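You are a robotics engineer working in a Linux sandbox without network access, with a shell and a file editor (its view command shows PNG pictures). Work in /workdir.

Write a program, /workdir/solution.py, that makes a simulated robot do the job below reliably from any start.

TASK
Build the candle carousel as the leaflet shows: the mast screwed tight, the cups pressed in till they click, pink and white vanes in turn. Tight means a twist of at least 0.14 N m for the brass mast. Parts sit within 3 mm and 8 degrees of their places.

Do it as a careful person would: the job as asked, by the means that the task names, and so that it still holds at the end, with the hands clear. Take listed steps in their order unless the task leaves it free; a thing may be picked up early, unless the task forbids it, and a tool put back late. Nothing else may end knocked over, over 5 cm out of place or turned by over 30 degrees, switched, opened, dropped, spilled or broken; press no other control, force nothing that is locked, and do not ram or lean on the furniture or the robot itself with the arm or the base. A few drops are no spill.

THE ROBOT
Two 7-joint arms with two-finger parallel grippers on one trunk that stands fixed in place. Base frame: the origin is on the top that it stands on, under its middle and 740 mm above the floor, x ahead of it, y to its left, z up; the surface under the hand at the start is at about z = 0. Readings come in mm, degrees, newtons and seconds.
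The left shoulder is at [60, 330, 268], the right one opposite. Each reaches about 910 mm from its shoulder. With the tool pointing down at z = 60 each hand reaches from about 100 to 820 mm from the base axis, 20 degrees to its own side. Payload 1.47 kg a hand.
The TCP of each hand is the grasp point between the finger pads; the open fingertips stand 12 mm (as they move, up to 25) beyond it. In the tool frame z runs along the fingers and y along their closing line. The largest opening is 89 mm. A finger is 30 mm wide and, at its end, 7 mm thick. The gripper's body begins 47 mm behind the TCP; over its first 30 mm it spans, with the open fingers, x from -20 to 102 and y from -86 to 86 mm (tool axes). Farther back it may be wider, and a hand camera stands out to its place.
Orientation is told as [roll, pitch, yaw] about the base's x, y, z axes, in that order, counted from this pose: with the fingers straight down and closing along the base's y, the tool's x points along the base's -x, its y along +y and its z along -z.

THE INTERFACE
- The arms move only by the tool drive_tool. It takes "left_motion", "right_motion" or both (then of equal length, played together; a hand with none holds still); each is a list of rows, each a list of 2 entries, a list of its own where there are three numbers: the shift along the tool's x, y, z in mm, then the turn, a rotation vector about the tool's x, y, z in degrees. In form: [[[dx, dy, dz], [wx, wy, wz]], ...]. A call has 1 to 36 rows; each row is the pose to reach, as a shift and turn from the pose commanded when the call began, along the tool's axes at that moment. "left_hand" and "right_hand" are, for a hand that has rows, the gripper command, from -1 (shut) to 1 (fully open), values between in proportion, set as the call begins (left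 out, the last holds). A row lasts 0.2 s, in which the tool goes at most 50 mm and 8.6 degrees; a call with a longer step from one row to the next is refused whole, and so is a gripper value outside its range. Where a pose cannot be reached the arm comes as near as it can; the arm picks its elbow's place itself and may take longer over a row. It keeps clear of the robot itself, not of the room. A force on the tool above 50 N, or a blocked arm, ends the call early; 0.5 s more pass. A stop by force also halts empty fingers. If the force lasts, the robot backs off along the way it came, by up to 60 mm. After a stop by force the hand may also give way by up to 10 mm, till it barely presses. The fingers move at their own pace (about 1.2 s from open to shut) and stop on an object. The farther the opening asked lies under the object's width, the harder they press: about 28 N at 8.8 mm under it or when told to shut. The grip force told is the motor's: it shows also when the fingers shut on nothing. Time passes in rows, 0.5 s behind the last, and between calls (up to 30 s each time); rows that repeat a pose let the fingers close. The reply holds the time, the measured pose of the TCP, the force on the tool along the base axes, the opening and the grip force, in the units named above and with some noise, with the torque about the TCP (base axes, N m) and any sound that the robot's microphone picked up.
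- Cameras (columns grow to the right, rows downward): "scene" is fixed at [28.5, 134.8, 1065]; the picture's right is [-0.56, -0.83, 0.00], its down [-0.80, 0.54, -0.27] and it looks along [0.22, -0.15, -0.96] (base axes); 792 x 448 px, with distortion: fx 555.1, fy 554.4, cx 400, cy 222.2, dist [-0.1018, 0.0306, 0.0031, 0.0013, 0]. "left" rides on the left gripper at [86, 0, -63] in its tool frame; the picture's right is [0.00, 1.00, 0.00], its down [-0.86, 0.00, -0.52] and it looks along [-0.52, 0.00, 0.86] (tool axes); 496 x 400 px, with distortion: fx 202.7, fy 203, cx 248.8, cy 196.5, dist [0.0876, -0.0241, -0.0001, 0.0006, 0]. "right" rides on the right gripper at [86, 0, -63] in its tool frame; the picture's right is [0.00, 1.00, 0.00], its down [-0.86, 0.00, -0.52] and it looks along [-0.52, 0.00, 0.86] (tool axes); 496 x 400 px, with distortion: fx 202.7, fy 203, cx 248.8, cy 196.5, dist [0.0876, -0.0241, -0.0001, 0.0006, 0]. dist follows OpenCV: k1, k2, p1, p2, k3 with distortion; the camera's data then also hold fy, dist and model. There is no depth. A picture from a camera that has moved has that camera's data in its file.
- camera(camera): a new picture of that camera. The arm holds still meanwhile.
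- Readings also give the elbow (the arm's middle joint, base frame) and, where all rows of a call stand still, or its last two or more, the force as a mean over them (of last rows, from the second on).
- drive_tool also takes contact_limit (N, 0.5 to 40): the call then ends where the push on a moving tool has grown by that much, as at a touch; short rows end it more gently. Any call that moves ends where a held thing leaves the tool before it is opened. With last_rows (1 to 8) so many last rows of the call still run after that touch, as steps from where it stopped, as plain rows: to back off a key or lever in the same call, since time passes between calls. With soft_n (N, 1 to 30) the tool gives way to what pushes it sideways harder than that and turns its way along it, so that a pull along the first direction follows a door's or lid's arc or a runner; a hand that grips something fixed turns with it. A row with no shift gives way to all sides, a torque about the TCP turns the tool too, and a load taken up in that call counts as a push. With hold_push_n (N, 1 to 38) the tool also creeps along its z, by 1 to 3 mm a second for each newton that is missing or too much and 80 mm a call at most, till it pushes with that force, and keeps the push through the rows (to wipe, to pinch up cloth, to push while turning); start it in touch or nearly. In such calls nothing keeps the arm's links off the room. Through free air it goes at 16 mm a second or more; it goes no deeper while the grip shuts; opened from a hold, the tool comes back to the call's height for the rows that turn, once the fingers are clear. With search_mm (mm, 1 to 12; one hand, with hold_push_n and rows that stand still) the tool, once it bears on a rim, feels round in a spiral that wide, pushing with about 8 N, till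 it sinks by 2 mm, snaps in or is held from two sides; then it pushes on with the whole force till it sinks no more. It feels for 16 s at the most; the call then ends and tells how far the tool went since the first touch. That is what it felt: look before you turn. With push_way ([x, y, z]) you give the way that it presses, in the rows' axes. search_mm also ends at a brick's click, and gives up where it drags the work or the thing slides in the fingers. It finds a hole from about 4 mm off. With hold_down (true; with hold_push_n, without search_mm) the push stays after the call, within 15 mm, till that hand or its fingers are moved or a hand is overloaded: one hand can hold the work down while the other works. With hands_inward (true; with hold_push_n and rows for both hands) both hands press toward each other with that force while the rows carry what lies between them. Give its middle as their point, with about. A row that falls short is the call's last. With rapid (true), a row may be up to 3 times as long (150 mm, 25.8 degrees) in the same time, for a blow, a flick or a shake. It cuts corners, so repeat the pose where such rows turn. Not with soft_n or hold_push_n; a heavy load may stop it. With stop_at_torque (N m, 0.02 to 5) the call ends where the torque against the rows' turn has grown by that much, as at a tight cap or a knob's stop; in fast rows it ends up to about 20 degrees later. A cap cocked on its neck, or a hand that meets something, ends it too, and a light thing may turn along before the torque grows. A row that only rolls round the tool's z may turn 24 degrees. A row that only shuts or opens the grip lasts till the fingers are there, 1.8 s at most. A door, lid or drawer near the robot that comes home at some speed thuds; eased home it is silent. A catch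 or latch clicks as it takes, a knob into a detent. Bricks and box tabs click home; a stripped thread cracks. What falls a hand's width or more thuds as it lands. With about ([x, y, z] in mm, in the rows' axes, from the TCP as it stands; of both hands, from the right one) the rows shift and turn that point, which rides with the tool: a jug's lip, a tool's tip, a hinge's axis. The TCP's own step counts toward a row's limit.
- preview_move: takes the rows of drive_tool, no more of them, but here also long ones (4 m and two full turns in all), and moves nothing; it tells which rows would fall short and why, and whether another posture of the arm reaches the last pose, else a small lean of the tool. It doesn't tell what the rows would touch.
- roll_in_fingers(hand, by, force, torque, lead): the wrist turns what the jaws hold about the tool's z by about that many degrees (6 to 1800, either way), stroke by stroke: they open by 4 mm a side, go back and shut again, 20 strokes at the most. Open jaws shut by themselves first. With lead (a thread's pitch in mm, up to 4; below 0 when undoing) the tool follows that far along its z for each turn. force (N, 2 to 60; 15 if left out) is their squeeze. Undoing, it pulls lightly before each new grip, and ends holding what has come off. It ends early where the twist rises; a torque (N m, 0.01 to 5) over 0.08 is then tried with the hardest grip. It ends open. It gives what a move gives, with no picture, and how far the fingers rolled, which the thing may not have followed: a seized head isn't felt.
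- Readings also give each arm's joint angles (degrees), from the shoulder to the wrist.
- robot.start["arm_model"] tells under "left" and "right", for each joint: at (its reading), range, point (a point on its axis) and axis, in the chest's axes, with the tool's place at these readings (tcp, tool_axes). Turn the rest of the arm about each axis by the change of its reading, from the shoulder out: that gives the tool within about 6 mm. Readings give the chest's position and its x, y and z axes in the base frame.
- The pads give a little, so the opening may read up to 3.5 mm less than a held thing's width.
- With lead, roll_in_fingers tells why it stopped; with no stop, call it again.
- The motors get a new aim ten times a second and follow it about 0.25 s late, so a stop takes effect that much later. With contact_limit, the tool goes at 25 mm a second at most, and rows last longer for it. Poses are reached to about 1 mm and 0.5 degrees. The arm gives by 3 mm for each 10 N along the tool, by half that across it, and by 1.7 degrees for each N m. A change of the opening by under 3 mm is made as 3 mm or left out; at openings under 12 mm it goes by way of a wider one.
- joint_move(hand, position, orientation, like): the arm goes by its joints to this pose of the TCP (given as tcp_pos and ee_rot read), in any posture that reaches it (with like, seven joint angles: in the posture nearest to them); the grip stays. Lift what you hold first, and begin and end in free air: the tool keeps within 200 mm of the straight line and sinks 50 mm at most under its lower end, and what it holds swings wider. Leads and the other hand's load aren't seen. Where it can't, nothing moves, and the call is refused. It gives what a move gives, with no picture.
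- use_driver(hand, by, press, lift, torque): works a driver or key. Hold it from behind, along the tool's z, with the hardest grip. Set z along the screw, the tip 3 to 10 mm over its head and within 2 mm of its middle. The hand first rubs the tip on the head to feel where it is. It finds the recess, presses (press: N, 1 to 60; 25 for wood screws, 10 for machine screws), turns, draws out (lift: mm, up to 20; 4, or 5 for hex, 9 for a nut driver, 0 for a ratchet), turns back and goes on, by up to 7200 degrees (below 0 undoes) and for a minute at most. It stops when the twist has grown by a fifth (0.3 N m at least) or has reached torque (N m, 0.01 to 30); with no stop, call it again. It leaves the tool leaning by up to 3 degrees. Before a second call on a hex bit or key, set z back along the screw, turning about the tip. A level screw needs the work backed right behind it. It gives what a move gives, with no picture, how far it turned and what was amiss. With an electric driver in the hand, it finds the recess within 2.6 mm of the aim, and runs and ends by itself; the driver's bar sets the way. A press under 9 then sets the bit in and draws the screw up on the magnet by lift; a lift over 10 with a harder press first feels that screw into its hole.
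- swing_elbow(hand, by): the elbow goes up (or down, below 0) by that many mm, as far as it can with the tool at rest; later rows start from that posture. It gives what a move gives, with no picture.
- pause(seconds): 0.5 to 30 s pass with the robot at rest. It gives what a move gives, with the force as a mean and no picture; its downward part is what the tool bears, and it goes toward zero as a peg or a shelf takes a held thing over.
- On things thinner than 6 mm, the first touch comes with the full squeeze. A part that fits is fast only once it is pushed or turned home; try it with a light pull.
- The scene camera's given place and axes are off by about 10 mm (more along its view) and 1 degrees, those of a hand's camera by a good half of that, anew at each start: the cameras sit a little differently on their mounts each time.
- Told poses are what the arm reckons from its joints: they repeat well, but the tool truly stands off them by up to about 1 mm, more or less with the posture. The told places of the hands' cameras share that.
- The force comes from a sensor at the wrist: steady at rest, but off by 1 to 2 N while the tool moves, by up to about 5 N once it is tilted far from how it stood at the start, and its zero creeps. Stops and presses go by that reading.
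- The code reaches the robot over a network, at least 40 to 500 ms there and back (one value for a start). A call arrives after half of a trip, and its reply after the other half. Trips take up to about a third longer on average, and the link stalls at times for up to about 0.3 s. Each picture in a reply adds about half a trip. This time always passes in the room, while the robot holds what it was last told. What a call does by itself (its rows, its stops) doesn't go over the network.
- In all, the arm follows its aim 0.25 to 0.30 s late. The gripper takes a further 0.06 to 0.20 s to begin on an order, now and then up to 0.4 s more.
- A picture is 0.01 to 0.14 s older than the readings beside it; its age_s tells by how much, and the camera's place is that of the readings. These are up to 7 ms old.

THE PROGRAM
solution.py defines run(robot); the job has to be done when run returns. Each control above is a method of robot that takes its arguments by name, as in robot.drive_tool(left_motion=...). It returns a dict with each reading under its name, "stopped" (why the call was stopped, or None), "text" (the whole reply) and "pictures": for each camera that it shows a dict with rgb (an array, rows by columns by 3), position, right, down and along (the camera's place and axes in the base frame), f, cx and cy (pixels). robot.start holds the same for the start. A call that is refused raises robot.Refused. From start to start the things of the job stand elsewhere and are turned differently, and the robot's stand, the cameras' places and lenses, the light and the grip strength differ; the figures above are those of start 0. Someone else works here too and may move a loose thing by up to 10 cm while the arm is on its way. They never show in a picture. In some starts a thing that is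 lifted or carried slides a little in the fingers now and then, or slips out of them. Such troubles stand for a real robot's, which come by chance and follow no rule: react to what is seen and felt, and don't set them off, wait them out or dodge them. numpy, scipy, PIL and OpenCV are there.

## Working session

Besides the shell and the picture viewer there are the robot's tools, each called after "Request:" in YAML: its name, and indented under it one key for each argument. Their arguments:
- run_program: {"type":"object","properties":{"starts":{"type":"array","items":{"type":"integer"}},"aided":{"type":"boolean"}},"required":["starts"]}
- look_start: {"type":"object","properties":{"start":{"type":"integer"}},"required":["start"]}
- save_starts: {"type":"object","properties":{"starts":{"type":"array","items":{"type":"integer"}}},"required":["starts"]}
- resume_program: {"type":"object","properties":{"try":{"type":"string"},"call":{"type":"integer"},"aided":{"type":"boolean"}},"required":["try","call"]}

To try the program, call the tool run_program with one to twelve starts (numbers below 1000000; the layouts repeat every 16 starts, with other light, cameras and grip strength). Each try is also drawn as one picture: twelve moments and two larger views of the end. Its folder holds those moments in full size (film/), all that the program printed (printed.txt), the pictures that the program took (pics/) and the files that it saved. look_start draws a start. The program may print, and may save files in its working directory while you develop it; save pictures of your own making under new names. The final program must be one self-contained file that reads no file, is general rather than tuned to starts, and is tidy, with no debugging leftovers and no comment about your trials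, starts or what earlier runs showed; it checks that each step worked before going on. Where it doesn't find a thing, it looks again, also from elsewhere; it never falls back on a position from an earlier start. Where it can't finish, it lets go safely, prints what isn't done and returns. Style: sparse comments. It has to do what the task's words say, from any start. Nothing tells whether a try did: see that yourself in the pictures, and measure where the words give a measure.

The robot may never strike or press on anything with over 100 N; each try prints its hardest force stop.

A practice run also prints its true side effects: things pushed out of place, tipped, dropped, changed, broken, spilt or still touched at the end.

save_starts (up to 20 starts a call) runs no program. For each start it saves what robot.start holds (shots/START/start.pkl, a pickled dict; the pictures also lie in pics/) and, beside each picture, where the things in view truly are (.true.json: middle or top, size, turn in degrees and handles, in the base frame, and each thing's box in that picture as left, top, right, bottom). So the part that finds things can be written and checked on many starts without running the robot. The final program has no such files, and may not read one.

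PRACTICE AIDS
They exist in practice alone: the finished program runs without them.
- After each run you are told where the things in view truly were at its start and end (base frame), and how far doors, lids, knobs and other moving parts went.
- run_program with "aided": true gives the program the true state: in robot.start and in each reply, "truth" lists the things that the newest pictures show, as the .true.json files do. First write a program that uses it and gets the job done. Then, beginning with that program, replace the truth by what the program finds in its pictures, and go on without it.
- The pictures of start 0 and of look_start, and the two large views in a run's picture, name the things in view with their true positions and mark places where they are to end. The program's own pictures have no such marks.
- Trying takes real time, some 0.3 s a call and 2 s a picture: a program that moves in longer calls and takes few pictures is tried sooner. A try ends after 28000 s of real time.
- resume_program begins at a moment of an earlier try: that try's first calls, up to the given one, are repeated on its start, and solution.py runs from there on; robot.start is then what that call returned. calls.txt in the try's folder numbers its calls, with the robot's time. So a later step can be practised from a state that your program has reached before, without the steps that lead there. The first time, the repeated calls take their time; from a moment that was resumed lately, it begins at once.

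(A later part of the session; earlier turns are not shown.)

```bash
cd /workdir && cat src/30_vision.py src/35_find.py
```

```text
# ---------------------------------------------------------------- seeing

def ramp(x, start, end):
    return np.clip((x - start) / (end - start), 0, 1)


def band(x, low, high, soft):
    return np.minimum(ramp(x, low - soft, low + soft), ramp(x, high + soft, high - soft))


def colour_score(name, a, b, light):
    """0..1 from log(R/G), log(B/G) and log(G), all taken against the green mat."""
    grain = b + 1.7 * (a - 0.4) - 0.2 * (light + 0.3)
    terms = {
        "mat": lambda: (band(0.83 * a + 0.55 * b, -0.13, 0.085, 0.03), band(0.83 * b - 0.55 * a, -0.08, 0.08, 0.03)),
        "white": lambda: (band(0.83 * a + 0.55 * b, 0.095, 0.32, 0.03), band(0.83 * b - 0.55 * a, -0.085, 0.08, 0.03),
                          ramp(light, -0.85, -0.6)),
        "pink": lambda: (band(a, 0.36, 1.1, 0.08), ramp(b - 0.12 * a, 0.06, 0.14), ramp(light, -1.5, -1.2)),
        "red": lambda: (ramp(a, 0.7, 0.95), band(b, -0.35, 0.22, 0.06)),
        "brass": lambda: (band(a, 0.17, 1.0, 0.06), ramp(b, -0.42, -0.62)),
        "gilt": lambda: (band(a, 0.17, 1.0, 0.06), ramp(b, -0.1, -0.22)),
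        "wood": lambda: (band(a, 0.23, 0.75, 0.06), ramp(grain, -0.06, -0.14), band(b, -0.58, -0.05, 0.04)),
        "walnut": lambda: (band(a, 0.29, 0.68, 0.06), ramp(grain, -0.15, -0.07), ramp(b, 0.15, 0.07), ramp(light, 0.25, 0.1)),
        "green": lambda: (ramp(a, -0.08, -0.17), ramp(b, -0.06, -0.15)),
        "black": lambda: (ramp(light, -0.55, -0.8), band(a, 0.0, 0.33, 0.04), band(b, -0.04, 0.35, 0.04)),
    }
    return functools.reduce(np.minimum, terms[name]()).astype(np.float32)


def sample(image, uv):
    uv = np.asarray(uv, np.float32)
    return cv2.remap(image, uv[..., 0], uv[..., 1], cv2.INTER_LINEAR, borderMode=cv2.BORDER_REPLICATE)


class Eye:
    """What is learnt about one camera: its mounting error and its colour cast."""

    def __init__(self):
        self.fix = np.eye(4)
        self.cast = np.array([-0.2, -0.18, 4.9])


class View:
    def __init__(self, picture, eye, tool=None, gap=None):
        axes = np.column_stack([picture["right"], picture["down"], picture["along"]])
        self.told = pose(picture["position"], Rotation.from_matrix(axes).as_matrix())
        self.eye, self.tool, self.gap = eye, tool, gap
        self.rgb = np.asarray(picture["rgb"], np.uint8)
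        self.size = np.array(self.rgb.shape[1::-1])
        self.focal = np.array([picture["f"], picture.get("fy", picture["f"])], float)
        self.middle = np.array([picture["cx"], picture["cy"]], float)
        self.dist = np.array(picture.get("dist", np.zeros(5)), float)
        self.scores = {}
        tones = self.tones()[::3, ::3].reshape(-1, 3)
        cast = eye.cast
        for width in (0.11, 0.07, 0.05):
            mat = (np.abs(tones[:, :2] - cast[:2]) < width).all(1) & (tones[:, 2] > 4)
            if mat.mean() < 0.08:
                break
            cast = np.median(tones[mat], axis=0)
        self.cast = eye.cast = cast
        self.blind = self.own_hand()

    @property
    def camera(self):
        return self.told @ self.eye.fix

    def tones(self):
        log = np.log(cv2.GaussianBlur(self.rgb.astype(np.float32), (0, 0), 0.7) + 4)
        log[..., 0] -= log[..., 1]
        log[..., 2] -= log[..., 1]
        return log[..., [0, 2, 1]]

    def score(self, name):
        """The colour's score for each pixel, 0 to 255."""
        if name not in self.scores:
            a, b, light = np.moveaxis(self.tones() - self.cast.astype(np.float32), 2, 0)
            self.scores[name] = (255 * colour_score(name, a, b, light)).astype(np.uint8)
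        return self.scores[name]

    def near(self, name):
        """The best score within two pixels."""
        if (name,) not in self.scores:
            self.scores[name,] = cv2.dilate(self.score(name), np.ones((5, 5)))
        return self.scores[name,]

    def own_hand(self):
        blind = np.zeros(self.rgb.shape[:2], np.uint8)
        if self.tool is not None:
            pads, links = fingers(round(self.gap))
            zone = cv2.dilate(self.draw(pads.pieces + links.pieces, self.tool), np.ones((31, 31), np.uint8))
            dark = cv2.morphologyEx((self.score("black") > 110).astype(np.uint8), cv2.MORPH_OPEN, np.ones((3, 3), np.uint8))
            blind = cv2.morphologyEx(dark & zone, cv2.MORPH_CLOSE, np.ones((5, 5), np.uint8))
            blind |= cv2.erode(self.draw(links.pieces, self.tool), np.ones((21, 21), np.uint8))
            blind |= self.draw([box((-19, 30), (-52, 52), (-60, -44))], self.tool)
        return cv2.dilate(blind, np.ones((3, 3), np.uint8))

    def behind(self, things, thing):
        """This view, blind where the other things stand before that one."""
        eye, view = self.camera[:3, 3], copy.copy(self)
        ray = thing.centre - eye
        for other in things:
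            aside = norm(np.cross(other.centre - eye, unit(ray)))
            nearer = thing.shape.flat or norm(other.centre - eye) < norm(ray) or other.host is thing and other.kind in VANES
            if nearer and other is not thing and not other.shape.flat and aside < other.shape.radius + thing.shape.radius:
                view.blind = view.blind | self.draw(other.shape.pieces, other.T)
        return view

    def pixels(self, flat):
        k1, k2, p1, p2, k3 = self.dist
        x, y = np.clip(flat[..., 0], -5, 5), np.clip(flat[..., 1], -5, 5)
        r = np.minimum(x * x + y * y, 2.6)
        grow = 1 + r * (k1 + r * (k2 + r * k3))
        bent = [x * grow + 2 * p1 * x * y + p2 * (r + 2 * x * x), y * grow + p1 * (r + 2 * y * y) + 2 * p2 * x * y]
        return np.stack(bent, -1) * self.focal + self.middle

    def flatten(self, pts):
        local = apply(inv(self.camera), pts)
        return local[..., :2] / np.maximum(local[..., 2:], 1), local[..., 2]

    def project(self, pts):
        return self.pixels(self.flatten(pts)[0])

    def shows(self, uv, border=3):
        inside = ((uv > border) & (uv < self.size - 1 - border)).all(-1)
        col, row = np.moveaxis(np.clip(uv + 0.5, 0, self.size - 1).astype(int), -1, 0)
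        return inside & (self.blind[row, col] == 0)

    def on_plane(self, uv, z):
        K = np.array([[self.focal[0], 0, self.middle[0]], [0, self.focal[1], self.middle[1]], [0, 0, 1]])
        flat = cv2.undistortPoints(np.asarray(uv, float).reshape(-1, 1, 2), K, self.dist)[:, 0]
        rays = np.column_stack([flat, np.ones(len(flat))]) @ self.camera[:3, :3].T
        origin = self.camera[:3, 3]
        return origin + rays * ((z - origin[2]) / np.minimum(rays[:, 2:], -0.05))

    def draw(self, pieces, T):
        mask = np.zeros(self.rgb.shape[:2], np.uint8)
        steps = np.linspace(0, 1, 6)[:, None, None]
        for piece in pieces:
            flat, depth = self.flatten(apply(T, piece.vertices))
            if depth.max() > 5:
                hull = cv2.convexHull(flat.astype(np.float32))[:, 0]
                edge = (hull + steps * (np.roll(hull, -1, 0) - hull)).transpose(1, 0, 2).reshape(-1, 2)
                cv2.fillPoly(mask, [np.round(self.pixels(edge) * 8).astype(np.int32)], 1, shift=3)
        return mask


def outline(view, shape, T):
    """Points of the shape's silhouette and marks, with outward picture normals and colours."""
    loops = []
    facing = np.dot(T[:3, 2], unit(view.camera[:3, 3] - T[:3, 3])) > 0.45
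    for vertices, colour in [(p.vertices, p.colour) for p in shape.pieces] + [(m, "mark") for m in shape.marks if facing]:
        flat, depth = view.flatten(apply(T, vertices))
        if depth.min() > 10:
            order = cv2.convexHull(flat.astype(np.float32), returnPoints=False)[:, 0]
            corners = flat[order] * view.focal[0]
            sides = np.roll(corners, -1, 0) - corners
            loops.append((vertices[order], depth[order], corners, sides, unit(sides[:, ::-1] * [1, -1]), colour))
    found = [(np.zeros((0, 3)), np.zeros((0, 2)), np.zeros(0, "U8"))]
    for loop in loops:
        vertices, depth, corners, sides, normals, colour = loop
        if colour is None:
            continue
        run = np.concatenate([[0], np.cumsum(np.linalg.norm(sides, axis=1))])
        at = np.arange(0.9, run[-1], max(2.0, run[-1] / 260))
        i = np.searchsorted(run, at) - 1
        j, s = (i + 1) % len(corners), (at - run[i]) / (run[i + 1] - run[i])
        spots = corners[i] + s[:, None] * sides[i] + 1.2 * normals[i]
        free = np.ones(len(at), bool)
        for other in loops:
            if other is not loop and other[5] != "mark":
                above = other[0][:, 2].min() >= vertices[:, 2].max() - 0.01
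                if above or colour != "mark":
                    free &= (spots @ other[4].T - (other[2] * other[4]).sum(1)).max(1) > 0
        s = s * depth[i] / (s * depth[i] + (1 - s) * depth[j])
        pts = vertices[i] + s[:, None] * (vertices[j] - vertices[i])
        found.append((pts[free], normals[i][free], np.full(free.sum(), colour, "U8")))
    return [np.concatenate(part) for part in zip(*found)]


def find_edges(view, shape, T, reach):
    """Model points, normals, the pixels where their edges are seen and their weights, and how many were looked for."""
    pts, normals, colours = outline(view, shape, T)
    uv = view.project(apply(T, pts))
    seen = view.shows(uv - 2 * normals) & view.shows(uv + 2.5 * normals)
    pts, normals, colours, uv = pts[seen], normals[seen], colours[seen], uv[seen]
    if not len(pts):
        return pts, normals, uv, np.zeros(0), 0
    steps = np.arange(-reach - 2, reach + 2.1, 0.5)
    lines = uv[:, None] + steps[:, None] * normals[:, None]
    rgb = sample(view.rgb, lines).astype(np.float32)
    inside = np.zeros(lines.shape[:2], np.float32)
    for colour in set(colours):
        rows = colours == colour
        if colour == "mark":
            inside[rows] = -2.2 * np.log(rgb[rows, :, 0] + 10)
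        else:
            inside[rows] = sample(view.score(colour), lines[rows]) / 255
    drop = (inside[:, 1:-7] + inside[:, 2:-6] - inside[:, 6:-2] - inside[:, 7:-1]) / 2
    change = np.linalg.norm(rgb[:, 3:-5] - rgb[:, 5:-3], axis=2)
    merit = np.minimum(drop, 1) * np.sqrt(change + 2) * (1 - 0.4 * (steps[4:-4] / reach) ** 2)
    best, rows = merit.argmax(1), np.arange(len(pts))
    window = rgb[rows[:, None], best[:, None] + np.arange(9)]
    axis = window[:, :2].mean(1) - window[:, -2:].mean(1)
    slope = np.maximum(((window[:, :-1] - window[:, 1:]) * axis[:, None]).sum(2), 0) ** 2
    offset = steps[4:-4][best] + slope @ np.arange(-1.75, 2, 0.5) / (slope.sum(1) + 1e-6)
    hit = uv + offset[:, None] * normals
    good = (drop[rows, best] > 0.35) & view.shows(hit + 2 * normals)
    return pts[good], normals[good], hit[good], np.where(colours[good] == "mark", 4.0, 1.0), len(pts)


def pad_edges(view, reach):
    """The edges of the hand's own open fingers."""
    bare = copy.copy(view)
    bare.blind = np.zeros_like(view.blind)
    pts, normals, hit, trust, count = find_edges(bare, SHAPES["pads"], view.tool, reach)
    free = pts[:, 2] > np.where(pts[:, 0] > 0, -2, -19)
    return pts[free], normals[free], hit[free], trust[free], count


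class Thing(Solid):
    def __init__(self, kind, T):
        super().__init__(SHAPES[kind], T)
        self.kind, self.quality, self.host, self.seat = kind, 0.0, None, None

    def covers(self, point):
        return self.distance(point[None])[0] < 6

    def clashes(self, other):
        """Whether both are readings of one and the same thing."""
        if self.shape.flat != other.shape.flat:
            return False
        return (other.distance(apply(self.T, self.shape.points)) < 2).mean() > 0.2


FIXED = 1e-4
FREE = (30, 30, 30, 25, 25, 25)
UPRIGHT = (30, 30, 30, FIXED, FIXED, 25)
STANDING = (30, 30, FIXED, FIXED, FIXED, 25)
HANGING = (30, 30, FIXED, 0.5, 0.5, 25)


def fit(things, views, loose=FREE, axes=np.eye(3), reaches=(7, 4, 2.5, 2), eyes=()):
    """Moves the things, and the mounts of these eyes, till their outlines lie on the edges seen.

    loose tells how far each may move along and about the given axes (mm and degrees).
    """
    count = 6 * (len(things) + len(eyes))
    stiffness = np.concatenate([np.resize(loose, 6 * len(things)), np.tile([6, 6, 12, 0.7, 0.7, 0.7], len(eyes))]) ** -2.0
    moved = np.zeros(count)
    for reach in reaches:
        edges = [(k, v, find_edges(v, t.shape, t.T, reach)) for k, t in enumerate(things) for v in views]
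        edges += [(None, v, pad_edges(v, reach)) for v in views if v.eye in eyes and v.gap > 88]
        for _ in range(3):
            H, g = np.diag(stiffness), stiffness * moved
            for k, view, (pts, normals, hit, trust, _) in edges:
                if not len(pts):
                    continue
                world, camera = apply(view.tool if k is None else things[k].T, pts), view.camera
                flat, depth = view.flatten(world)
                miss = ((view.pixels(flat) - hit) * normals).sum(1)
                pull = np.column_stack([normals, -(normals * flat).sum(1)]) * (view.focal[0] / depth)[:, None]
                J = np.zeros((len(pts), count))
                if k is not None:
                    outer, up = pull @ camera[:3, :3].T, things[k].T[:3, 2]
                    spin = np.radians(np.cross(world - things[k].centre, outer))
                    if things[k].shape.period <= 90:  # only its marks tell how a round thing is turned
                        spin -= np.outer((spin @ up) * ((trust == 1) | (things[k].shape.period == 0)), up)
                    J[:, 6 * k:6 * k + 6] = np.hstack([outer @ axes, spin @ axes])
                if view.eye in eyes:
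                    e = 6 * (len(things) + eyes.index(view.eye))
                    J[:, e:e + 6] = -np.hstack([pull, np.radians(np.cross(apply(inv(camera), world), pull))])
                weight = trust / (1 + (miss / (0.25 * reach)) ** 2)
                H += J.T @ (J * weight[:, None])
                g += J.T @ (miss * weight)
            step = -np.linalg.solve(H, g)
            moved += step
            for k, thing in enumerate(things):
                d = step[6 * k:6 * k + 6]
                thing.T = pose(thing.centre) @ nudge(np.concatenate([axes @ d[:3], axes @ d[3:]])) @ pose(-thing.centre) @ thing.T
            for k, eye in enumerate(eyes, len(things)):
                eye.fix = eye.fix @ nudge(step[6 * k:6 * k + 6])
    for thing in things:
        thing.quality = support(thing, views)


def support(thing, views, slack=1.0):
    """The share of the outline that lies on an edge of the right colour."""
    hits, total = 0.0, 12.0
    for view in views:
        pts, normals, hit, _, count = find_edges(view, thing.shape, thing.T, 2.5)
        miss = ((view.project(apply(thing.T, pts)) - hit) * normals).sum(1)
        hits, total = hits + np.exp(-0.5 * (miss / slack) ** 2).sum(), total + count
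    return hits / total


# ---------------------------------------------------------------- finding things

FLAT = ("base", "vane tray", "candle tray")
ROUND = ("hub", "mast", "deck", "cup", "candle")
VANES = ("pink vane", "white vane")
SURE = 0.48
STORED = {"mast": (TRAY_TOP, 5), "candle": (2.5, 14)}  # heights in the tray's sockets, and how far a fit may miss them
COUNTS = {"base": 1, "vane tray": 1, "candle tray": 1, "hub": 1, "mast": 1, "deck": 1, "cup": 4, "candle": 4,
          "pink vane": 3, "white vane": 3}
AREA_X, AREA_Y, CELL = (-40, 760), (-680, 940), 4.0
GRID = np.stack(np.meshgrid(np.arange(*AREA_X, CELL), np.arange(*AREA_Y, CELL), [0.0], indexing="ij"), -1)[:, :, 0]


def disc(radius):
    size = 2 * int(radius / CELL) + 1
    return cv2.getStructuringElement(cv2.MORPH_ELLIPSE, (size, size))


def best_views(views, point, count=5):
    def remoteness(view):
        ray = view.camera[:3, 3] - point
        return norm(ray) + norm(ray[:2])
    return sorted((v for v in views if v.shows(v.project(point), 12)), key=remoteness)[:count]


def overhead(views, colour, z):
    """For each cell of the table, how well the views agree on this colour at height z."""
    pts = GRID + z * EZ
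    total, weight = np.zeros(GRID.shape[:2]), np.zeros(GRID.shape[:2])
    for view in views:
        uv = view.project(pts)
        w = view.shows(uv) * ramp(unit(view.camera[:3, 3] - pts)[..., 2], 0.5, 0.75)
        total += w * sample(view.score(colour), uv) / 255
        weight += w
    return (total / np.maximum(weight, 1.3)).astype(np.float32)


def candidates(kind, views):
    """Places where a thing of this kind may lie, the likeliest first."""
    colour = SHAPES[kind].pieces[0].colour
    levels, blur = {"base": ((20,), 35), "hub": ((20, 45), 18), "deck": ((10, 24), 12), "candle": ((7, 20, 40), 3),
                    "mast": ((12, 35), 5)}.get(kind, ((10,), 50) if kind in FLAT else ((8, 18, 30, 42), 5))
    maps = []
    for z in levels:
        seen = overhead(views, colour, z)
        if colour == "white":
            seen -= cv2.morphologyEx(cv2.morphologyEx(seen, cv2.MORPH_CLOSE, disc(8)), cv2.MORPH_OPEN, disc(22))
        maps.append(cv2.GaussianBlur(seen, (0, 0), blur / CELL))
    best, level = np.max(maps, 0), np.argmax(maps, 0)
    peaks = np.argwhere((best >= cv2.dilate(best, disc(max(18, 1.5 * blur)))) & (best > 0.22))
    peaks = sorted(map(tuple, peaks), key=lambda ij: -best[ij])
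    return [GRID[ij] + levels[level[ij]] * EZ for ij in peaks]


def colour_field(views, colour, grid, others):
    """How far each grid point lies outside this colour, in mm, as a mean over the views."""
    total, weight = np.zeros(grid.shape[:3], np.float32), np.zeros(grid.shape[:3], np.float32)
    for view in views:
        taken = np.zeros_like(view.blind)
        for other in others:
            taken |= view.draw(other.shape.pieces, other.T)
        gaps = cv2.distanceTransform(((view.score(colour) < 110) | (taken > 0)).astype(np.uint8), cv2.DIST_L2, 3)
        gaps[taken > 0] = np.minimum(gaps[taken > 0], 3)
        flat, depth = view.flatten(grid.reshape(len(grid), -1, 3))
        uv = view.pixels(flat)
        shown = view.shows(uv).reshape(weight.shape)
        total += shown * np.minimum(sample(gaps, uv) * depth / view.focal[0], 40).reshape(weight.shape)
        weight += shown
    return (total + 1.0) / (weight + 0.1)


def guesses(shape, views, near, others, upright):
    """Poses at which the shape lies inside its colours in all views, the best first."""
    turns = np.array([rot(EZ, a) for a in np.linspace(0, shape.period, 48, endpoint=False)])
    if not upright:
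        turns = np.concatenate([turns, Rotation.random(700 if shape.period == 360 else 200, random_state=1).as_matrix()])
    places = near + np.random.default_rng(1).normal(size=(len(turns), 3)) * shape.radius * 0.2 * [1, 1, 0.3]
    if upright:
        places[:, 2] = shape.centre[2] + (0 if shape.flat else 6)
    cell = shape.radius / 26 + 0.6
    half = np.array([1.6, 1.6, 0.2 if shape.flat else 1.15]) * shape.radius + 12
    corner = np.append((near - half)[:2], max(near[2] - half[2], -4))
    axes = [np.arange(a, b, cell, dtype=np.float32) for a, b in zip(corner, near + half + EZ * shape.centre[2])]
    grid = np.stack(np.meshgrid(*axes, indexing="ij"), -1)
    fields = [colour_field(views, c, grid, others) for c in shape.colours]
    table = np.stack([np.stack([f] + list(np.gradient(f, cell)), -1) for f in fields])
    pts = np.concatenate([shape.probes[c] for c in shape.colours]) - shape.centre
    which = np.repeat(np.arange(len(fields)), len(pts) // len(fields))
    damping = np.diag([0.6, 0.6, 1e6 if shape.flat else 0.6] + [1e6 if upright else 0.3] * 2 + [0.3])
    for step in range(15):
        arms = pts @ turns.transpose(0, 2, 1)
        index = np.clip(np.round((arms + places[:, None] - corner) / cell).astype(int), 0, np.array(grid.shape[:3]) - 1)
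        found = table[which, index[..., 0], index[..., 1], index[..., 2]]
        sunk = np.maximum(-1 - arms[..., 2] - places[:, None, 2], 0)
        miss, slope = found[..., 0] + sunk, found[..., 1:] - (sunk > 0)[..., None] * EZ
        if step < 14:
            J = np.concatenate([slope, np.cross(arms, slope) / shape.radius], 2)
            weighted = (J / (1 + miss[..., None] / (3 * cell))).transpose(0, 2, 1)
            move = -np.linalg.solve(weighted @ J + damping, weighted @ miss[..., None])[..., 0]
            places = places + move[:, :3]
            turns = Rotation.from_rotvec(move[:, 3:] / shape.radius).as_matrix() @ turns
    poses, astray = [], np.linalg.norm((arms + places[:, None] - near)[..., :2], axis=2).min(1) / shape.radius
    for i in np.argsort(np.log1p(miss / cell).mean(1) + 3 * np.maximum(astray - 0.35, 0))[:120]:
        T = pose(places[i], turns[i]) @ pose(-shape.centre)
        if len(poses) < (10 if shape.period == 360 and not shape.flat else 4) and not any(same_pose(shape, T, p) for p in poses):
            poses.append(T)
    return poses


def same_pose(shape, A, B):
    turn = apart(A, B)[1] if shape.period == 360 else angle_between(A[:3, 2], B[:3, 2])
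    if 0 < shape.period < 360:
        turn += 2 * abs(wrap(bearing(A[:3, 0]) - bearing(B[:3, 0]), shape.period))
    return norm(apply(A, shape.centre) - apply(B, shape.centre)) < 0.25 * shape.radius and turn < 24


def misfit(thing, views):
    """The share of the thing's surface points that do not show their colour."""
    wrong = [[True]]
    for view in views:
        for colour, pts in thing.shape.probes.items():
            uv = view.project(apply(thing.T, pts))
            wrong.append(sample(view.near(colour), uv[None])[0][view.shows(uv)] < 110)
    return np.concatenate(wrong).mean()


def settle(thing, views, others=(), reaches=(4, 2.5, 2), loose=FREE):
    """Fits a thing whose pose is nearly known; a round thing that nearly stands is taken to stand."""
    views = [v.behind(others, thing) for v in views]
    fit([thing], views, STANDING if thing.shape.flat else loose, reaches=reaches)
    if loose is FREE and thing.kind in ROUND and thing.T[2, 2] > 0.97:
        stood = Thing(thing.kind, pose(thing.centre, rot(EZ, bearing(thing.T[:3, 0]))) @ pose(-thing.shape.centre))
        fit([stood], views, UPRIGHT, reaches=(3, 2))
        if stood.quality > 0.88 * thing.quality:
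            thing.T, thing.quality = stood.T.copy(), stood.quality
            level, within = STORED.get(thing.kind, (0, 0))
            if abs(stood.T[2, 3] - level) < within:
                stood.T[2, 3] = level
                fit([stood], views, STANDING, reaches=(5, 3, 2))
                if stood.quality > 0.86 * thing.quality:
                    thing.T, thing.quality = stood.T, max(stood.quality, thing.quality)


def seek(kind, views, near, others):
    """The best pose of such a thing near that place."""
    shape, best = SHAPES[kind], None
    others = [t for t in others if norm(t.centre - near) < 170 and (not t.shape.flat or (t.kind, kind) == ("base", "hub"))]
    for upright in (True, False):
        tries = [Thing(kind, T) for T in guesses(shape, views, near, others, upright)]
        for thing in tries:
            loose = STANDING if shape.flat else UPRIGHT if upright else FREE
            fit([thing], views, loose, reaches=(12, 8, 5, 3) if shape.flat else (6, 3))
        tries = sorted(tries, key=lambda t: -t.quality)[:4]
        for thing in tries:
            settle(thing, views, others)
        top = max(tries, key=lambda t: t.quality)
        if shape.flat:
            return min((t for t in tries if t.quality >= 0.85 * top.quality), key=lambda t: misfit(t, views))
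        if upright and kind in VANES and (top.quality < 0.6 or top.T[2, 2] < 0.98 or abs(top.T[2, 3] - RAIL_TOP) > 4):
            continue
        if best is None or top.quality > best.quality + 0.15:
            best = top
        if best.quality > 0.6:
            break
    return best


def find(kind, views, known, count, around=None, within=0):
    """Things of this kind that are not yet known, the surest first."""
    found = []
    places = [p for p in candidates(kind, views) if around is None or norm((p - around)[:2]) < within]
    places = places[:30 if kind in VANES else 10]
    while places and sum(t.quality > 0.66 and not any(t.clashes(u) for u in found[:k]) for k, t in enumerate(found)) < count:
        place, sure = places.pop(0), known + [t for t in found if t.quality > SURE]
        close = best_views(views, place)
        if len(close) > 1 and not any(t.kind == kind and t.covers(place) for t in sure):
            thing = seek(kind, close, place, sure)
            thing.quality *= min(1, 1.25 - misfit(thing, close))
            found.append(thing)
            if thing.quality > SURE and not thing.covers(place) and not any(thing.clashes(t) for t in sure):
                places.insert(0, place)
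    kept = []
    for thing in sorted(found, key=lambda t: -t.quality):
        if thing.quality > 0.25 and not any(thing.clashes(t) for t in known + kept):
            kept.append(thing)
    return kept
```

```bash
cd /workdir && cat src/40_room.py src/50_arm.py
```

```text
# ---------------------------------------------------------------- the room

def cell_of(pts):
    return np.clip(np.round((pts[:, :2] - GRID[0, 0, :2]) / CELL).astype(int), 0, np.array(GRID.shape[:2]) - 1)


def clearance(solids, pts, reach):
    out = np.full(len(pts), reach, float)
    low, high = pts.min(0) - reach, pts.max(0) + reach
    for solid in solids:
        centre, radius = solid.centre, solid.shape.radius
        if (centre > low - radius).all() and (centre < high + radius).all():
            near = np.flatnonzero(((pts - centre) ** 2).sum(1) < (radius + reach) ** 2)
            if len(near):
                out[near] = np.minimum(out[near], solid.distance(pts[near], reach))
    return out


class Room:
    """The things that are known, and a height map of all else on the table."""

    SPREADS = np.array([0, 4, 8, 12, 20, 32, 48, 64, 88], np.float32)

    def __init__(self):
        self.things, self.stale = [], True
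        self.trunk = [Solid(Shape([turned([(38, 0), (38, 900)], sides=12), turned([(62, 0), (62, 20)], sides=12)]), pose())]
        self.tops = np.zeros(GRID.shape[:2] + self.SPREADS.shape, np.float32)
        self.mat = np.zeros(GRID.shape[:2], bool)

    def of_kind(self, *kinds):
        return [t for t in self.things if t.kind in kinds]

    def loose(self, *kinds):
        return [t for t in self.of_kind(*kinds) if t.host is None]

    def carried_by(self, host):
        return [u for t in self.things if t.host is host for u in [t] + self.carried_by(t)]

    def move(self, thing, T):
        change = T @ inv(thing.T)
        for t in [thing] + self.carried_by(thing):
            t.T = change @ t.T

    def clearance(self, solids, pts, reach):
        above = np.minimum(pts[:, 2:] - self.tops[tuple(cell_of(pts).T)], self.SPREADS).max(1)
        return np.minimum(above, clearance(solids, pts, reach))

    def map_clutter(self, views, posts):
        """Space is free where some view looks through it onto the mat, the base or a tray."""
        def votes(masks, pts):
            pixels = [v.project(pts) for v in views]
            return sum(v.shows(uv) * sample(mask, uv).astype(int) for v, mask, uv in zip(views, masks, pixels))

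        free = [cv2.morphologyEx((v.score("mat") > 110).astype(np.uint8), cv2.MORPH_OPEN, np.ones((3, 3))) for v in views]
        mat = cv2.morphologyEx((votes(free, GRID) > 1).astype(np.uint8), cv2.MORPH_OPEN, disc(16))
        self.mat = mat > 0
        if mat.any():
            cv2.fillConvexPoly(mat, cv2.convexHull(cv2.findNonZero(mat)), 1)
        for view, mask in zip(views, free):
            for thing in self.of_kind(*FLAT):
                mask |= cv2.dilate(view.draw(thing.shape.pieces, thing.T), np.ones((7, 7)))
        solid = (votes(free, GRID) == 0) & (np.maximum.accumulate(cv2.erode(mat, disc(8)), 0) > 0) & (GRID[..., 0] > 20)
        for post in posts:
            solid &= np.linalg.norm((GRID - post)[..., :2], axis=2) > 85
        known = np.zeros(solid.shape, np.uint8)
        for thing in self.of_kind(*ROUND, *VANES):
            cv2.fillConvexPoly(known, cv2.convexHull(cell_of(apply(thing.T, thing.shape.points))[:, ::-1].astype(np.int32)), 1)
        solid = cv2.morphologyEx(solid.astype(np.uint8) & (1 - cv2.dilate(known, disc(9))), cv2.MORPH_OPEN, disc(5)) > 0
        # What no view can rule out is taken to rise steeply away from the robot.
        depth = np.cumsum(solid, 0)
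        limit = np.minimum(45 + 1.6 * CELL * (depth - np.maximum.accumulate(depth * ~solid, 0)), 260)
        heights = np.zeros(solid.shape, np.float32)
        for z in np.concatenate([np.arange(0, 60, 6), np.arange(60, 260, 14)]):
            cells = np.argwhere(solid & (limit > z))
            if len(cells):
                i, j = np.resize(cells, (len(cells) // 1000 + 1, 1000, 2)).transpose(2, 0, 1)
                hidden = votes(free, GRID[i, j] + z * EZ) == 0
                heights[i[hidden], j[hidden]] = z + (6 if z < 60 else 14)
        self.tops = np.stack([cv2.dilate(heights, disc(r)) for r in self.SPREADS], -1)


# ---------------------------------------------------------------- moving

OPEN = 88.8
STILL = [[0, 0, 0], [0, 0, 0]]
LINK_RADII = (58, 58, 58, 64, 54, 52, 52, 52, 62, 46)
SHYNESS = 65  # how far the robot keeps one arm from the other
HEIGHTS = (0, 140, 200, 270, 340, 400, 470, 540)
Choice = collections.namedtuple("Choice", "cost tool grasp goal arm posture", defaults=(None,) * 4)


class Trouble(Exception):
    """A step did not work out."""


class Refusal(Trouble):
    """The robot did not take an order."""


class Link:
    """The robot, its newest readings, and whether a click has been heard."""

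    def __init__(self, robot):
        self.robot, self.now, self.clicked = robot, robot.start, False

    def call(self, name, **options):
        try:
            reply = getattr(self.robot, name)(**options)
        except self.robot.Refused as refusal:
            raise Refusal(f"{name} was refused: {refusal}") from refusal
        if "left_tcp_pos" in reply:
            self.now = reply
        self.clicked |= "snap" in reply.get("text", "")
        return reply


class Arm:
    def __init__(self, link, room, hand):
        self.link, self.room, self.hand = link, room, hand
        self.side = 1 if hand == "left" else -1
        self.chain, self.eye = Chain(link.now, hand), Eye()
        foot = pose(self.chain.shoulder * [1, 1, 0])
        self.column = Solid(Shape([turned([(82, 0), (82, 330)])]), foot)
        self.girth = Solid(Shape([turned([(82, 90), (130, 170), (130, 330)])]), foot)
        self.aim, self.opening, self.partner, self.parked = self.tool, OPEN, None, False
        self.held, self.grasp, self.grip, self.barred = None, None, None, []
        view = View(link.now["pictures"][hand], self.eye, self.tool, self.gap)
        fit([], [view], reaches=(30, 30, 15, 8, 4, 2), eyes=[self.eye])
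        self.mount = inv(self.tool) @ view.camera
        self.body = hand_body(self.mount)
        self.cloud = functools.lru_cache(maxsize=None)(self.make_cloud)
        self.berth = pose([330, self.side * 650, 420], tool_down(self.side * 190))
        self.home = self.chain.postures([pose([390, self.side * 230, 420], tool_down(180))])[0][0]
        self.resting = self.solids(self.berth, OPEN, self.chain.postures([self.berth])[0][0], SHYNESS)

    @property
    def tool(self):
        return tcp_of(self.link.now, self.hand)

    @property
    def posture(self):
        return np.array(self.link.now[self.hand + "_joint angles"], float)

    @property
    def gap(self):
        return self.link.now[self.hand + "_finger_gap"]

    @property
    def meant(self):
        """The pose last aimed at, unless the tool has left it."""
        distance, angle = apart(self.aim, self.tool)
        return self.aim if distance < 3 and angle < 2 else self.tool

    @property
    def commanded(self):
        """An estimate of the pose from which the robot counts the next rows."""
        return blend(self.meant, self.tool, 0.5)

    def look(self):
        return View(self.link.call("camera", camera=self.hand)["pictures"][self.hand], self.eye, self.tool, self.gap)

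    # ---- keeping clear

    def make_cloud(self, gap):
        """Points on the hand, and how much room each needs."""
        parts = [shape.points for shape in fingers(gap) + (self.body,)]
        return np.concatenate(parts), np.repeat([1.0, 3.0, 5.0], [len(p) for p in parts])

    def joints(self, q):
        """Centres of the balls that stand for the links."""
        T, places, axes = (a[0] for a in self.chain.forward(q))
        forearm = axes[4] * np.dot(axes[4], places[3] - places[4])
        return np.array([places[0] + s * (places[2] - places[0]) for s in (0.4, 0.7, 1)] + [places[3]]
                        + [places[4] + s * forearm for s in (0.9, 0.67, 0.45, 0.22, 0)] + [apply(T, [0, 0, -235])])

    def hand_solids(self, T, gap):
        return [Solid(shape, T) for shape in fingers(round(gap)) + (self.body,)]

    def solids(self, T, gap, q, extra=0):
        links = [Solid(ball(r + extra), pose(c)) for r, c in zip(LINK_RADII, self.joints(q))]
        return self.hand_solids(T, gap) + [self.column, self.girth] + links

    def obstacles(self, skip=(), partner=None):
        other = self.partner
        things = [t for t in self.room.things if t is not self.held and t not in skip]
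        if partner is None:
            partner = other.solids(other.tool, other.gap, other.posture, SHYNESS * other.parked)
        return things + self.room.trunk + partner

    def scenery(self, skip=()):
        """What is in the way once the other arm is parked."""
        return self.obstacles(skip, self.partner.resting)

    def slack(self, solids, T, gap, q=None, laden=False):
        """The least room that the hand, the links and the load have to spare."""
        pts, need = self.cloud(round(gap))
        spare = [self.room.clearance(solids + [self.column], apply(T, pts), 20) - need]
        spare += [np.dot(apart(T, barred), [1, 1.5]) - 10 for barred in self.barred]
        if laden:
            spare.append(self.room.clearance(solids, apply(T @ inv(self.grip), self.held.shape.points), 16))
        if q is not None:
            spare.append(self.room.clearance(solids, self.joints(q), 88) - LINK_RADII)
        return min(s.min() for s in spare)

    def least_slack(self, solids, poses, gap):
        least = math.inf
        for T in poses:
            least = min(least, self.slack(solids, T, gap))
            if least < -3:
                break
        return least

    def passable(self, solids, poses, postures, margin, ends=(0, -1)):
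        """Whether a way keeps a fair margin, apart from near these ends."""
        def spare(k):
            return self.slack(solids, poses[k], self.gap, postures[k], self.held is not None)
        steps = np.diff(np.array(poses), axis=0)
        run = np.cumsum(np.append(0, np.linalg.norm(steps[:, :3] * [80, 80, 80, 1], axis=(1, 2))))
        need = np.min([np.full(len(run), margin)] + [spare(k) + 0.05 * np.abs(run - run[k]) for k in ends], 0) - 1.5
        return all(spare(k) > need[k] for k in np.argsort(np.arange(len(poses)) % 4, kind="stable"))

    def reachable(self, choices, onward, solids):
        """The choices that the arm reaches and can leave again by onward, the cheapest first."""
        def crowding(T):
            return 5 * ramp(norm((T[:3, 3] - self.partner.chain.shoulder)[:2]), 300, 130)
        found = [c._replace(cost=c.cost + crowding(c.tool) + self.chain.strain(q)[0], arm=self, posture=q)
                 for c, postures in zip(choices, self.chain.postures([c.tool for c in choices])) for q in postures[:2]]
        if found:
            before = np.array([c.posture for c in found])
            after, ok = self.chain.refine(np.array([onward(c.tool) for c in found]), before, steps=12)
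            ok &= (np.abs(after - before).max(1) < 50) & (np.minimum(self.chain.margin(before), self.chain.margin(after)) > 5)
            found = sorted(itertools.compress(found, ok), key=lambda c: c.cost)
        return (c for c in found if (self.room.clearance(solids, self.joints(c.posture), 88) > LINK_RADII).all())

    # ---- driving

    def act(self, name, **options):
        """Makes a call and checks that the load is still in the fingers."""
        self.parked = False
        reply = self.link.call(name, **options)
        if self.held is not None:
            self.held.T = self.tool @ inv(self.grip)
            if self.gap < 0.6 * self.grasp.width - 0.2:
                lost, self.held = self.held, None
                self.room.things.remove(lost)
                self.room.stale = True
                raise Trouble(f"the {lost.kind} left the fingers")
        return reply

    def drive(self, rows, gap=None, **options):
        if gap is not None:
            options[self.hand + "_hand"] = float(np.clip(2 * gap / OPEN - 1, -1, 1))
        return self.act("drive_tool", **{self.hand + "_motion": rows}, **options)

    def move(self, goal, step=35, again=True, **options):
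        """Goes there in a straight line; tells whether a touch ended the move."""
        poses = line(self.commanded, goal, step, min(7, step))
        for first in range(0, len(poses), 35):
            part, origin = poses[first:first + 35], self.commanded
            rows = [inv(origin) @ T for T in part + part[-1:]]
            self.aim = part[-1]
            stopped = self.drive([[T[:3, 3].tolist(), rotvec(T[:3, :3]).tolist()] for T in rows], **options)["stopped"]
            if stopped:
                self.aim = self.tool
                if "contact_limit" in options and "as was asked" in stopped:
                    return True
                raise Trouble(f"the {self.hand} arm was stopped: {stopped}")
        if np.dot(apart(self.tool, goal), [1, 1.5]) < 6:
            return False
        if not again or apart(self.tool, goal)[0] > 15:
            self.barred.append(line(self.tool, goal, 8, 5)[0])
            raise Trouble(f"the {self.hand} arm fell short")
        self.aim = self.tool
        return self.move(goal, step, False, **options)

    def shift(self, d, step=35, **options):
        return self.move(shifted(self.meant, d), step, **options)

    def set_gap(self, gap):
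        self.opening = gap
        if abs(gap - self.gap) > 2.5:
            self.drive([STILL] * 2, gap)

    def press(self, force, rows=6):
        reply = self.drive([STILL] * rows, hold_push_n=force, push_way=(-self.tool[2, :3]).tolist())
        self.aim = self.tool
        return reply

    def ease(self):
        """Takes the push off the tool."""
        for _ in range(3):
            push = self.link.now[self.hand + "_wrist_force"][2]
            if push > 5:
                self.drive([[(0.3 * push * self.tool[2, :3]).tolist(), [0, 0, 0]]] * 3)
        self.aim = self.tool

    def swing(self, posture):
        """Goes there by the joints, in short legs that keep to the arc."""
        span = np.abs(posture - self.posture).max()
        self.aim = self.chain.forward(posture)[0][0]
        angles = Rotation.from_matrix(self.aim[:3, :3] @ DOWN).as_euler("xyz", degrees=True)
        if span < 55:
            try:
                self.act("joint_move", hand=self.hand, position=self.aim[:3, 3].tolist(), orientation=angles.tolist(), like=posture.tolist())
                return
            except Refusal:
                if span < 20:
                    raise
        for leg in np.linspace(self.posture, posture, max(int(span / 45) + 2, 3))[1:]:
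            self.swing(leg)

    def trace(self, corners, q):
        """Poses and postures along straight lines, or None where the arm cannot follow."""
        poses = corners[:1] + [T for a, b in zip(corners, corners[1:]) for T in line(a, b, 14, 5)]
        postures = self.chain.follow(q, poses)
        if postures is not None and self.chain.margin(postures).min() > min(self.chain.margin(q), 6) - 1:
            return poses, postures
        return None

    def climb(self, T, height):
        """The corners of a way up from that pose that ends within easy reach."""
        out = (T[:3, 3] - 200 * T[:3, 2] - self.chain.shoulder) * [1, 1, 0]
        pull = (np.clip(norm(out), 230, 560) - norm(out)) * unit(out) * (height > 200)
        if norm(pull) < 10:
            return [T, raised(T, height)]
        return [T, raised(T, min(height, 170)), shifted(raised(T, height), pull)]

    def way_out(self, solids, T, q, height=340, margin=6):
        """Corners and last posture of a free way up, with a step aside if need be."""
        start = bearing([400, self.side * 150, 0] - T[:3, 3])
        asides = [size * heading(start + turn) + lift * EZ
                  for size, lift in ((45, 30), (100, 110)) for turn in (0, 60, -60, 120, -120, 180)]
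        for aside in [np.zeros(3)] + asides:
            corners = [T] + self.climb(shifted(T, aside), height)
            way = self.trace(corners, q)
            if way and self.passable(solids, *way, margin, [0]):
                return corners, way[1][-1]
        return None

    def can_leave(self, T, q):
        return self.way_out(self.scenery(), T, q) is not None

    def travel(self, goal, posture=None, again=True):
        """Goes there through free air: straight, over the top, or else by the joints."""
        postures = self.chain.postures([goal])[0][:1] if posture is None else [posture]
        solids, lowest = self.obstacles(), min(self.tool[2, 3], goal[2, 3], 365)
        heights = [h for h in HEIGHTS if not 0 < h < lowest + 15]
        for q, (margin, leeway), height in itertools.product(postures, ((9, 28), (3, 45)), heights):
            rise, fall = self.climb(self.tool, height), self.climb(goal, height)
            halfway = self.chain.forward((self.posture + q) / 2)[0][0]
            halfway[:3, 3] = (rise[-1] + fall[-1])[:3, 3] / 2
            corners = rise + [halfway] * int(abs(q - self.posture)[6] > 100) + fall[::-1]
            way = self.trace(corners, self.posture)
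            if way and np.abs(way[1][-1] - q).max() < leeway and self.passable(solids, *way, margin):
                return self.glide(corners)
            up = height > 330 and self.way_out(solids, self.tool, self.posture, height, margin)
            down = up and self.way_out(solids, goal, q, height, margin)
            stops = down and self.detour(solids, up[1], down[1], margin)
            if stops:
                self.glide(up[0])
                with contextlib.suppress(Refusal):
                    for stop in stops:
                        self.swing(stop)
                    return self.glide(down[0][::-1])
        if again and abs(self.posture[2]) > 40:
            self.act("swing_elbow", hand=self.hand, by=150)
            return self.travel(goal, posture, False)
        raise Trouble(f"the {self.hand} arm finds no free way")

    def detour(self, solids, first, last, margin):
        """Postures that lead from the first to the last, by way of open space if need be."""
        ways = [[last]]
        for k in (6, 4):
            before, after = np.append(self.home[:k], first[k:]), np.append(self.home[:k], last[k:])
            ways += [[after, last], [before, last], [before, after, last]]
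        for stray in np.random.default_rng(1).normal(size=(12, 7)) * [25, 12, 10, 20, 25, 25, 25]:
            ways.append([np.clip((self.home + last) / 2 + stray, self.chain.low + 10, self.chain.high - 10), last])
        for stops in ways:
            arc = np.concatenate([np.linspace(a, b, 24) for a, b in zip([first] + stops, stops)])
            swept = list(self.chain.forward(arc)[0])
            if all(self.passable(solids, [shifted(T, -sag * EZ) for T in swept], arc, margin) for sag in (0, 40)):
                return stops
        return None

    def glide(self, corners):
        for corner in corners:
            if np.dot(apart(self.tool, corner), [1, 1.5]) > 2.5:
                self.move(corner, 40 if self.held is None else 30)

    def steer(self, goal, way, steps=2):
        """Comes in along that way in short steps, each of which takes out half of the error; tells of a touch."""
        return any(self.move(shifted(goal, -2.2 * k * way), 12, contact_limit=5) for k in range(steps, -1, -1))

    def withdraw(self, distance, step):
        self.move(backed(self.meant, distance), step)

    def get_clear(self):
        """Draws empty fingers back, or lifts the load, till there is room around them."""
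        for _ in range(6):
            if self.slack(self.obstacles(), self.tool, self.gap, laden=self.held is not None) > 11:
                break
            if self.held is None:
                self.set_gap(max(self.gap, self.opening))
            self.shift(30 * (EZ if self.held else -self.tool[:3, 2]), 5, contact_limit=12)

    def park(self):
        if not self.parked:
            self.travel(self.berth)
            self.parked = True

    # ---- looking

    def lookouts(self, turn):
        """Tool poses for pictures of this arm's half of the table; each turn gives others."""
        lanes = np.array([630, 420, 210] if self.side > 0 else [-420, -210, 0]) + (0, -90, 70)[turn % 3]
        for x, yaw, ys in ((480, 180, lanes), (250, 70, lanes[::-1])):
            for y in ys:
                R = tool_down(self.side * (yaw + (0, 50, 25)[turn % 3]) + (y - self.side * 330) / 8, 15)
                yield pose([x, y, 360] - R @ self.mount[:3, 3], R)

    def inspect(self, point, count=2, distance=190):
        """Pictures of that place from a few sides."""
        self.partner.park()
        solids, views, taken = self.obstacles(), [], []
        choices = []
        for far, pitch, yaw in itertools.product((0, 55, 130), (0, -22), range(0, 360, 30)):
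            T = pose(point, tool_down(yaw, pitch)) @ pose(-self.mount[:3, 3] - (distance + far) * self.mount[:3, 2])
            if self.slack(solids, T, self.gap, laden=self.held is not None) > 10:
                choices.append(Choice(far / 25 - pitch / 11, T))
        choices = list(self.reachable(choices, lambda T: shifted(T, 60 * EZ), solids))
        for _ in range(count + 3):
            choices = [c for c in choices if all(apart(c.tool, T)[1] > 55 for T in taken)]
            if choices and len(views) < count:
                choice = min(choices, key=lambda c: c.cost + np.abs(c.posture - self.posture).max() / 60)
                taken.append(choice.tool)
                if self.can_leave(choice.tool, choice.posture):
                    with contextlib.suppress(Trouble):
                        self.travel(choice.tool, choice.posture)
                        views.append(self.look())
        return views
```

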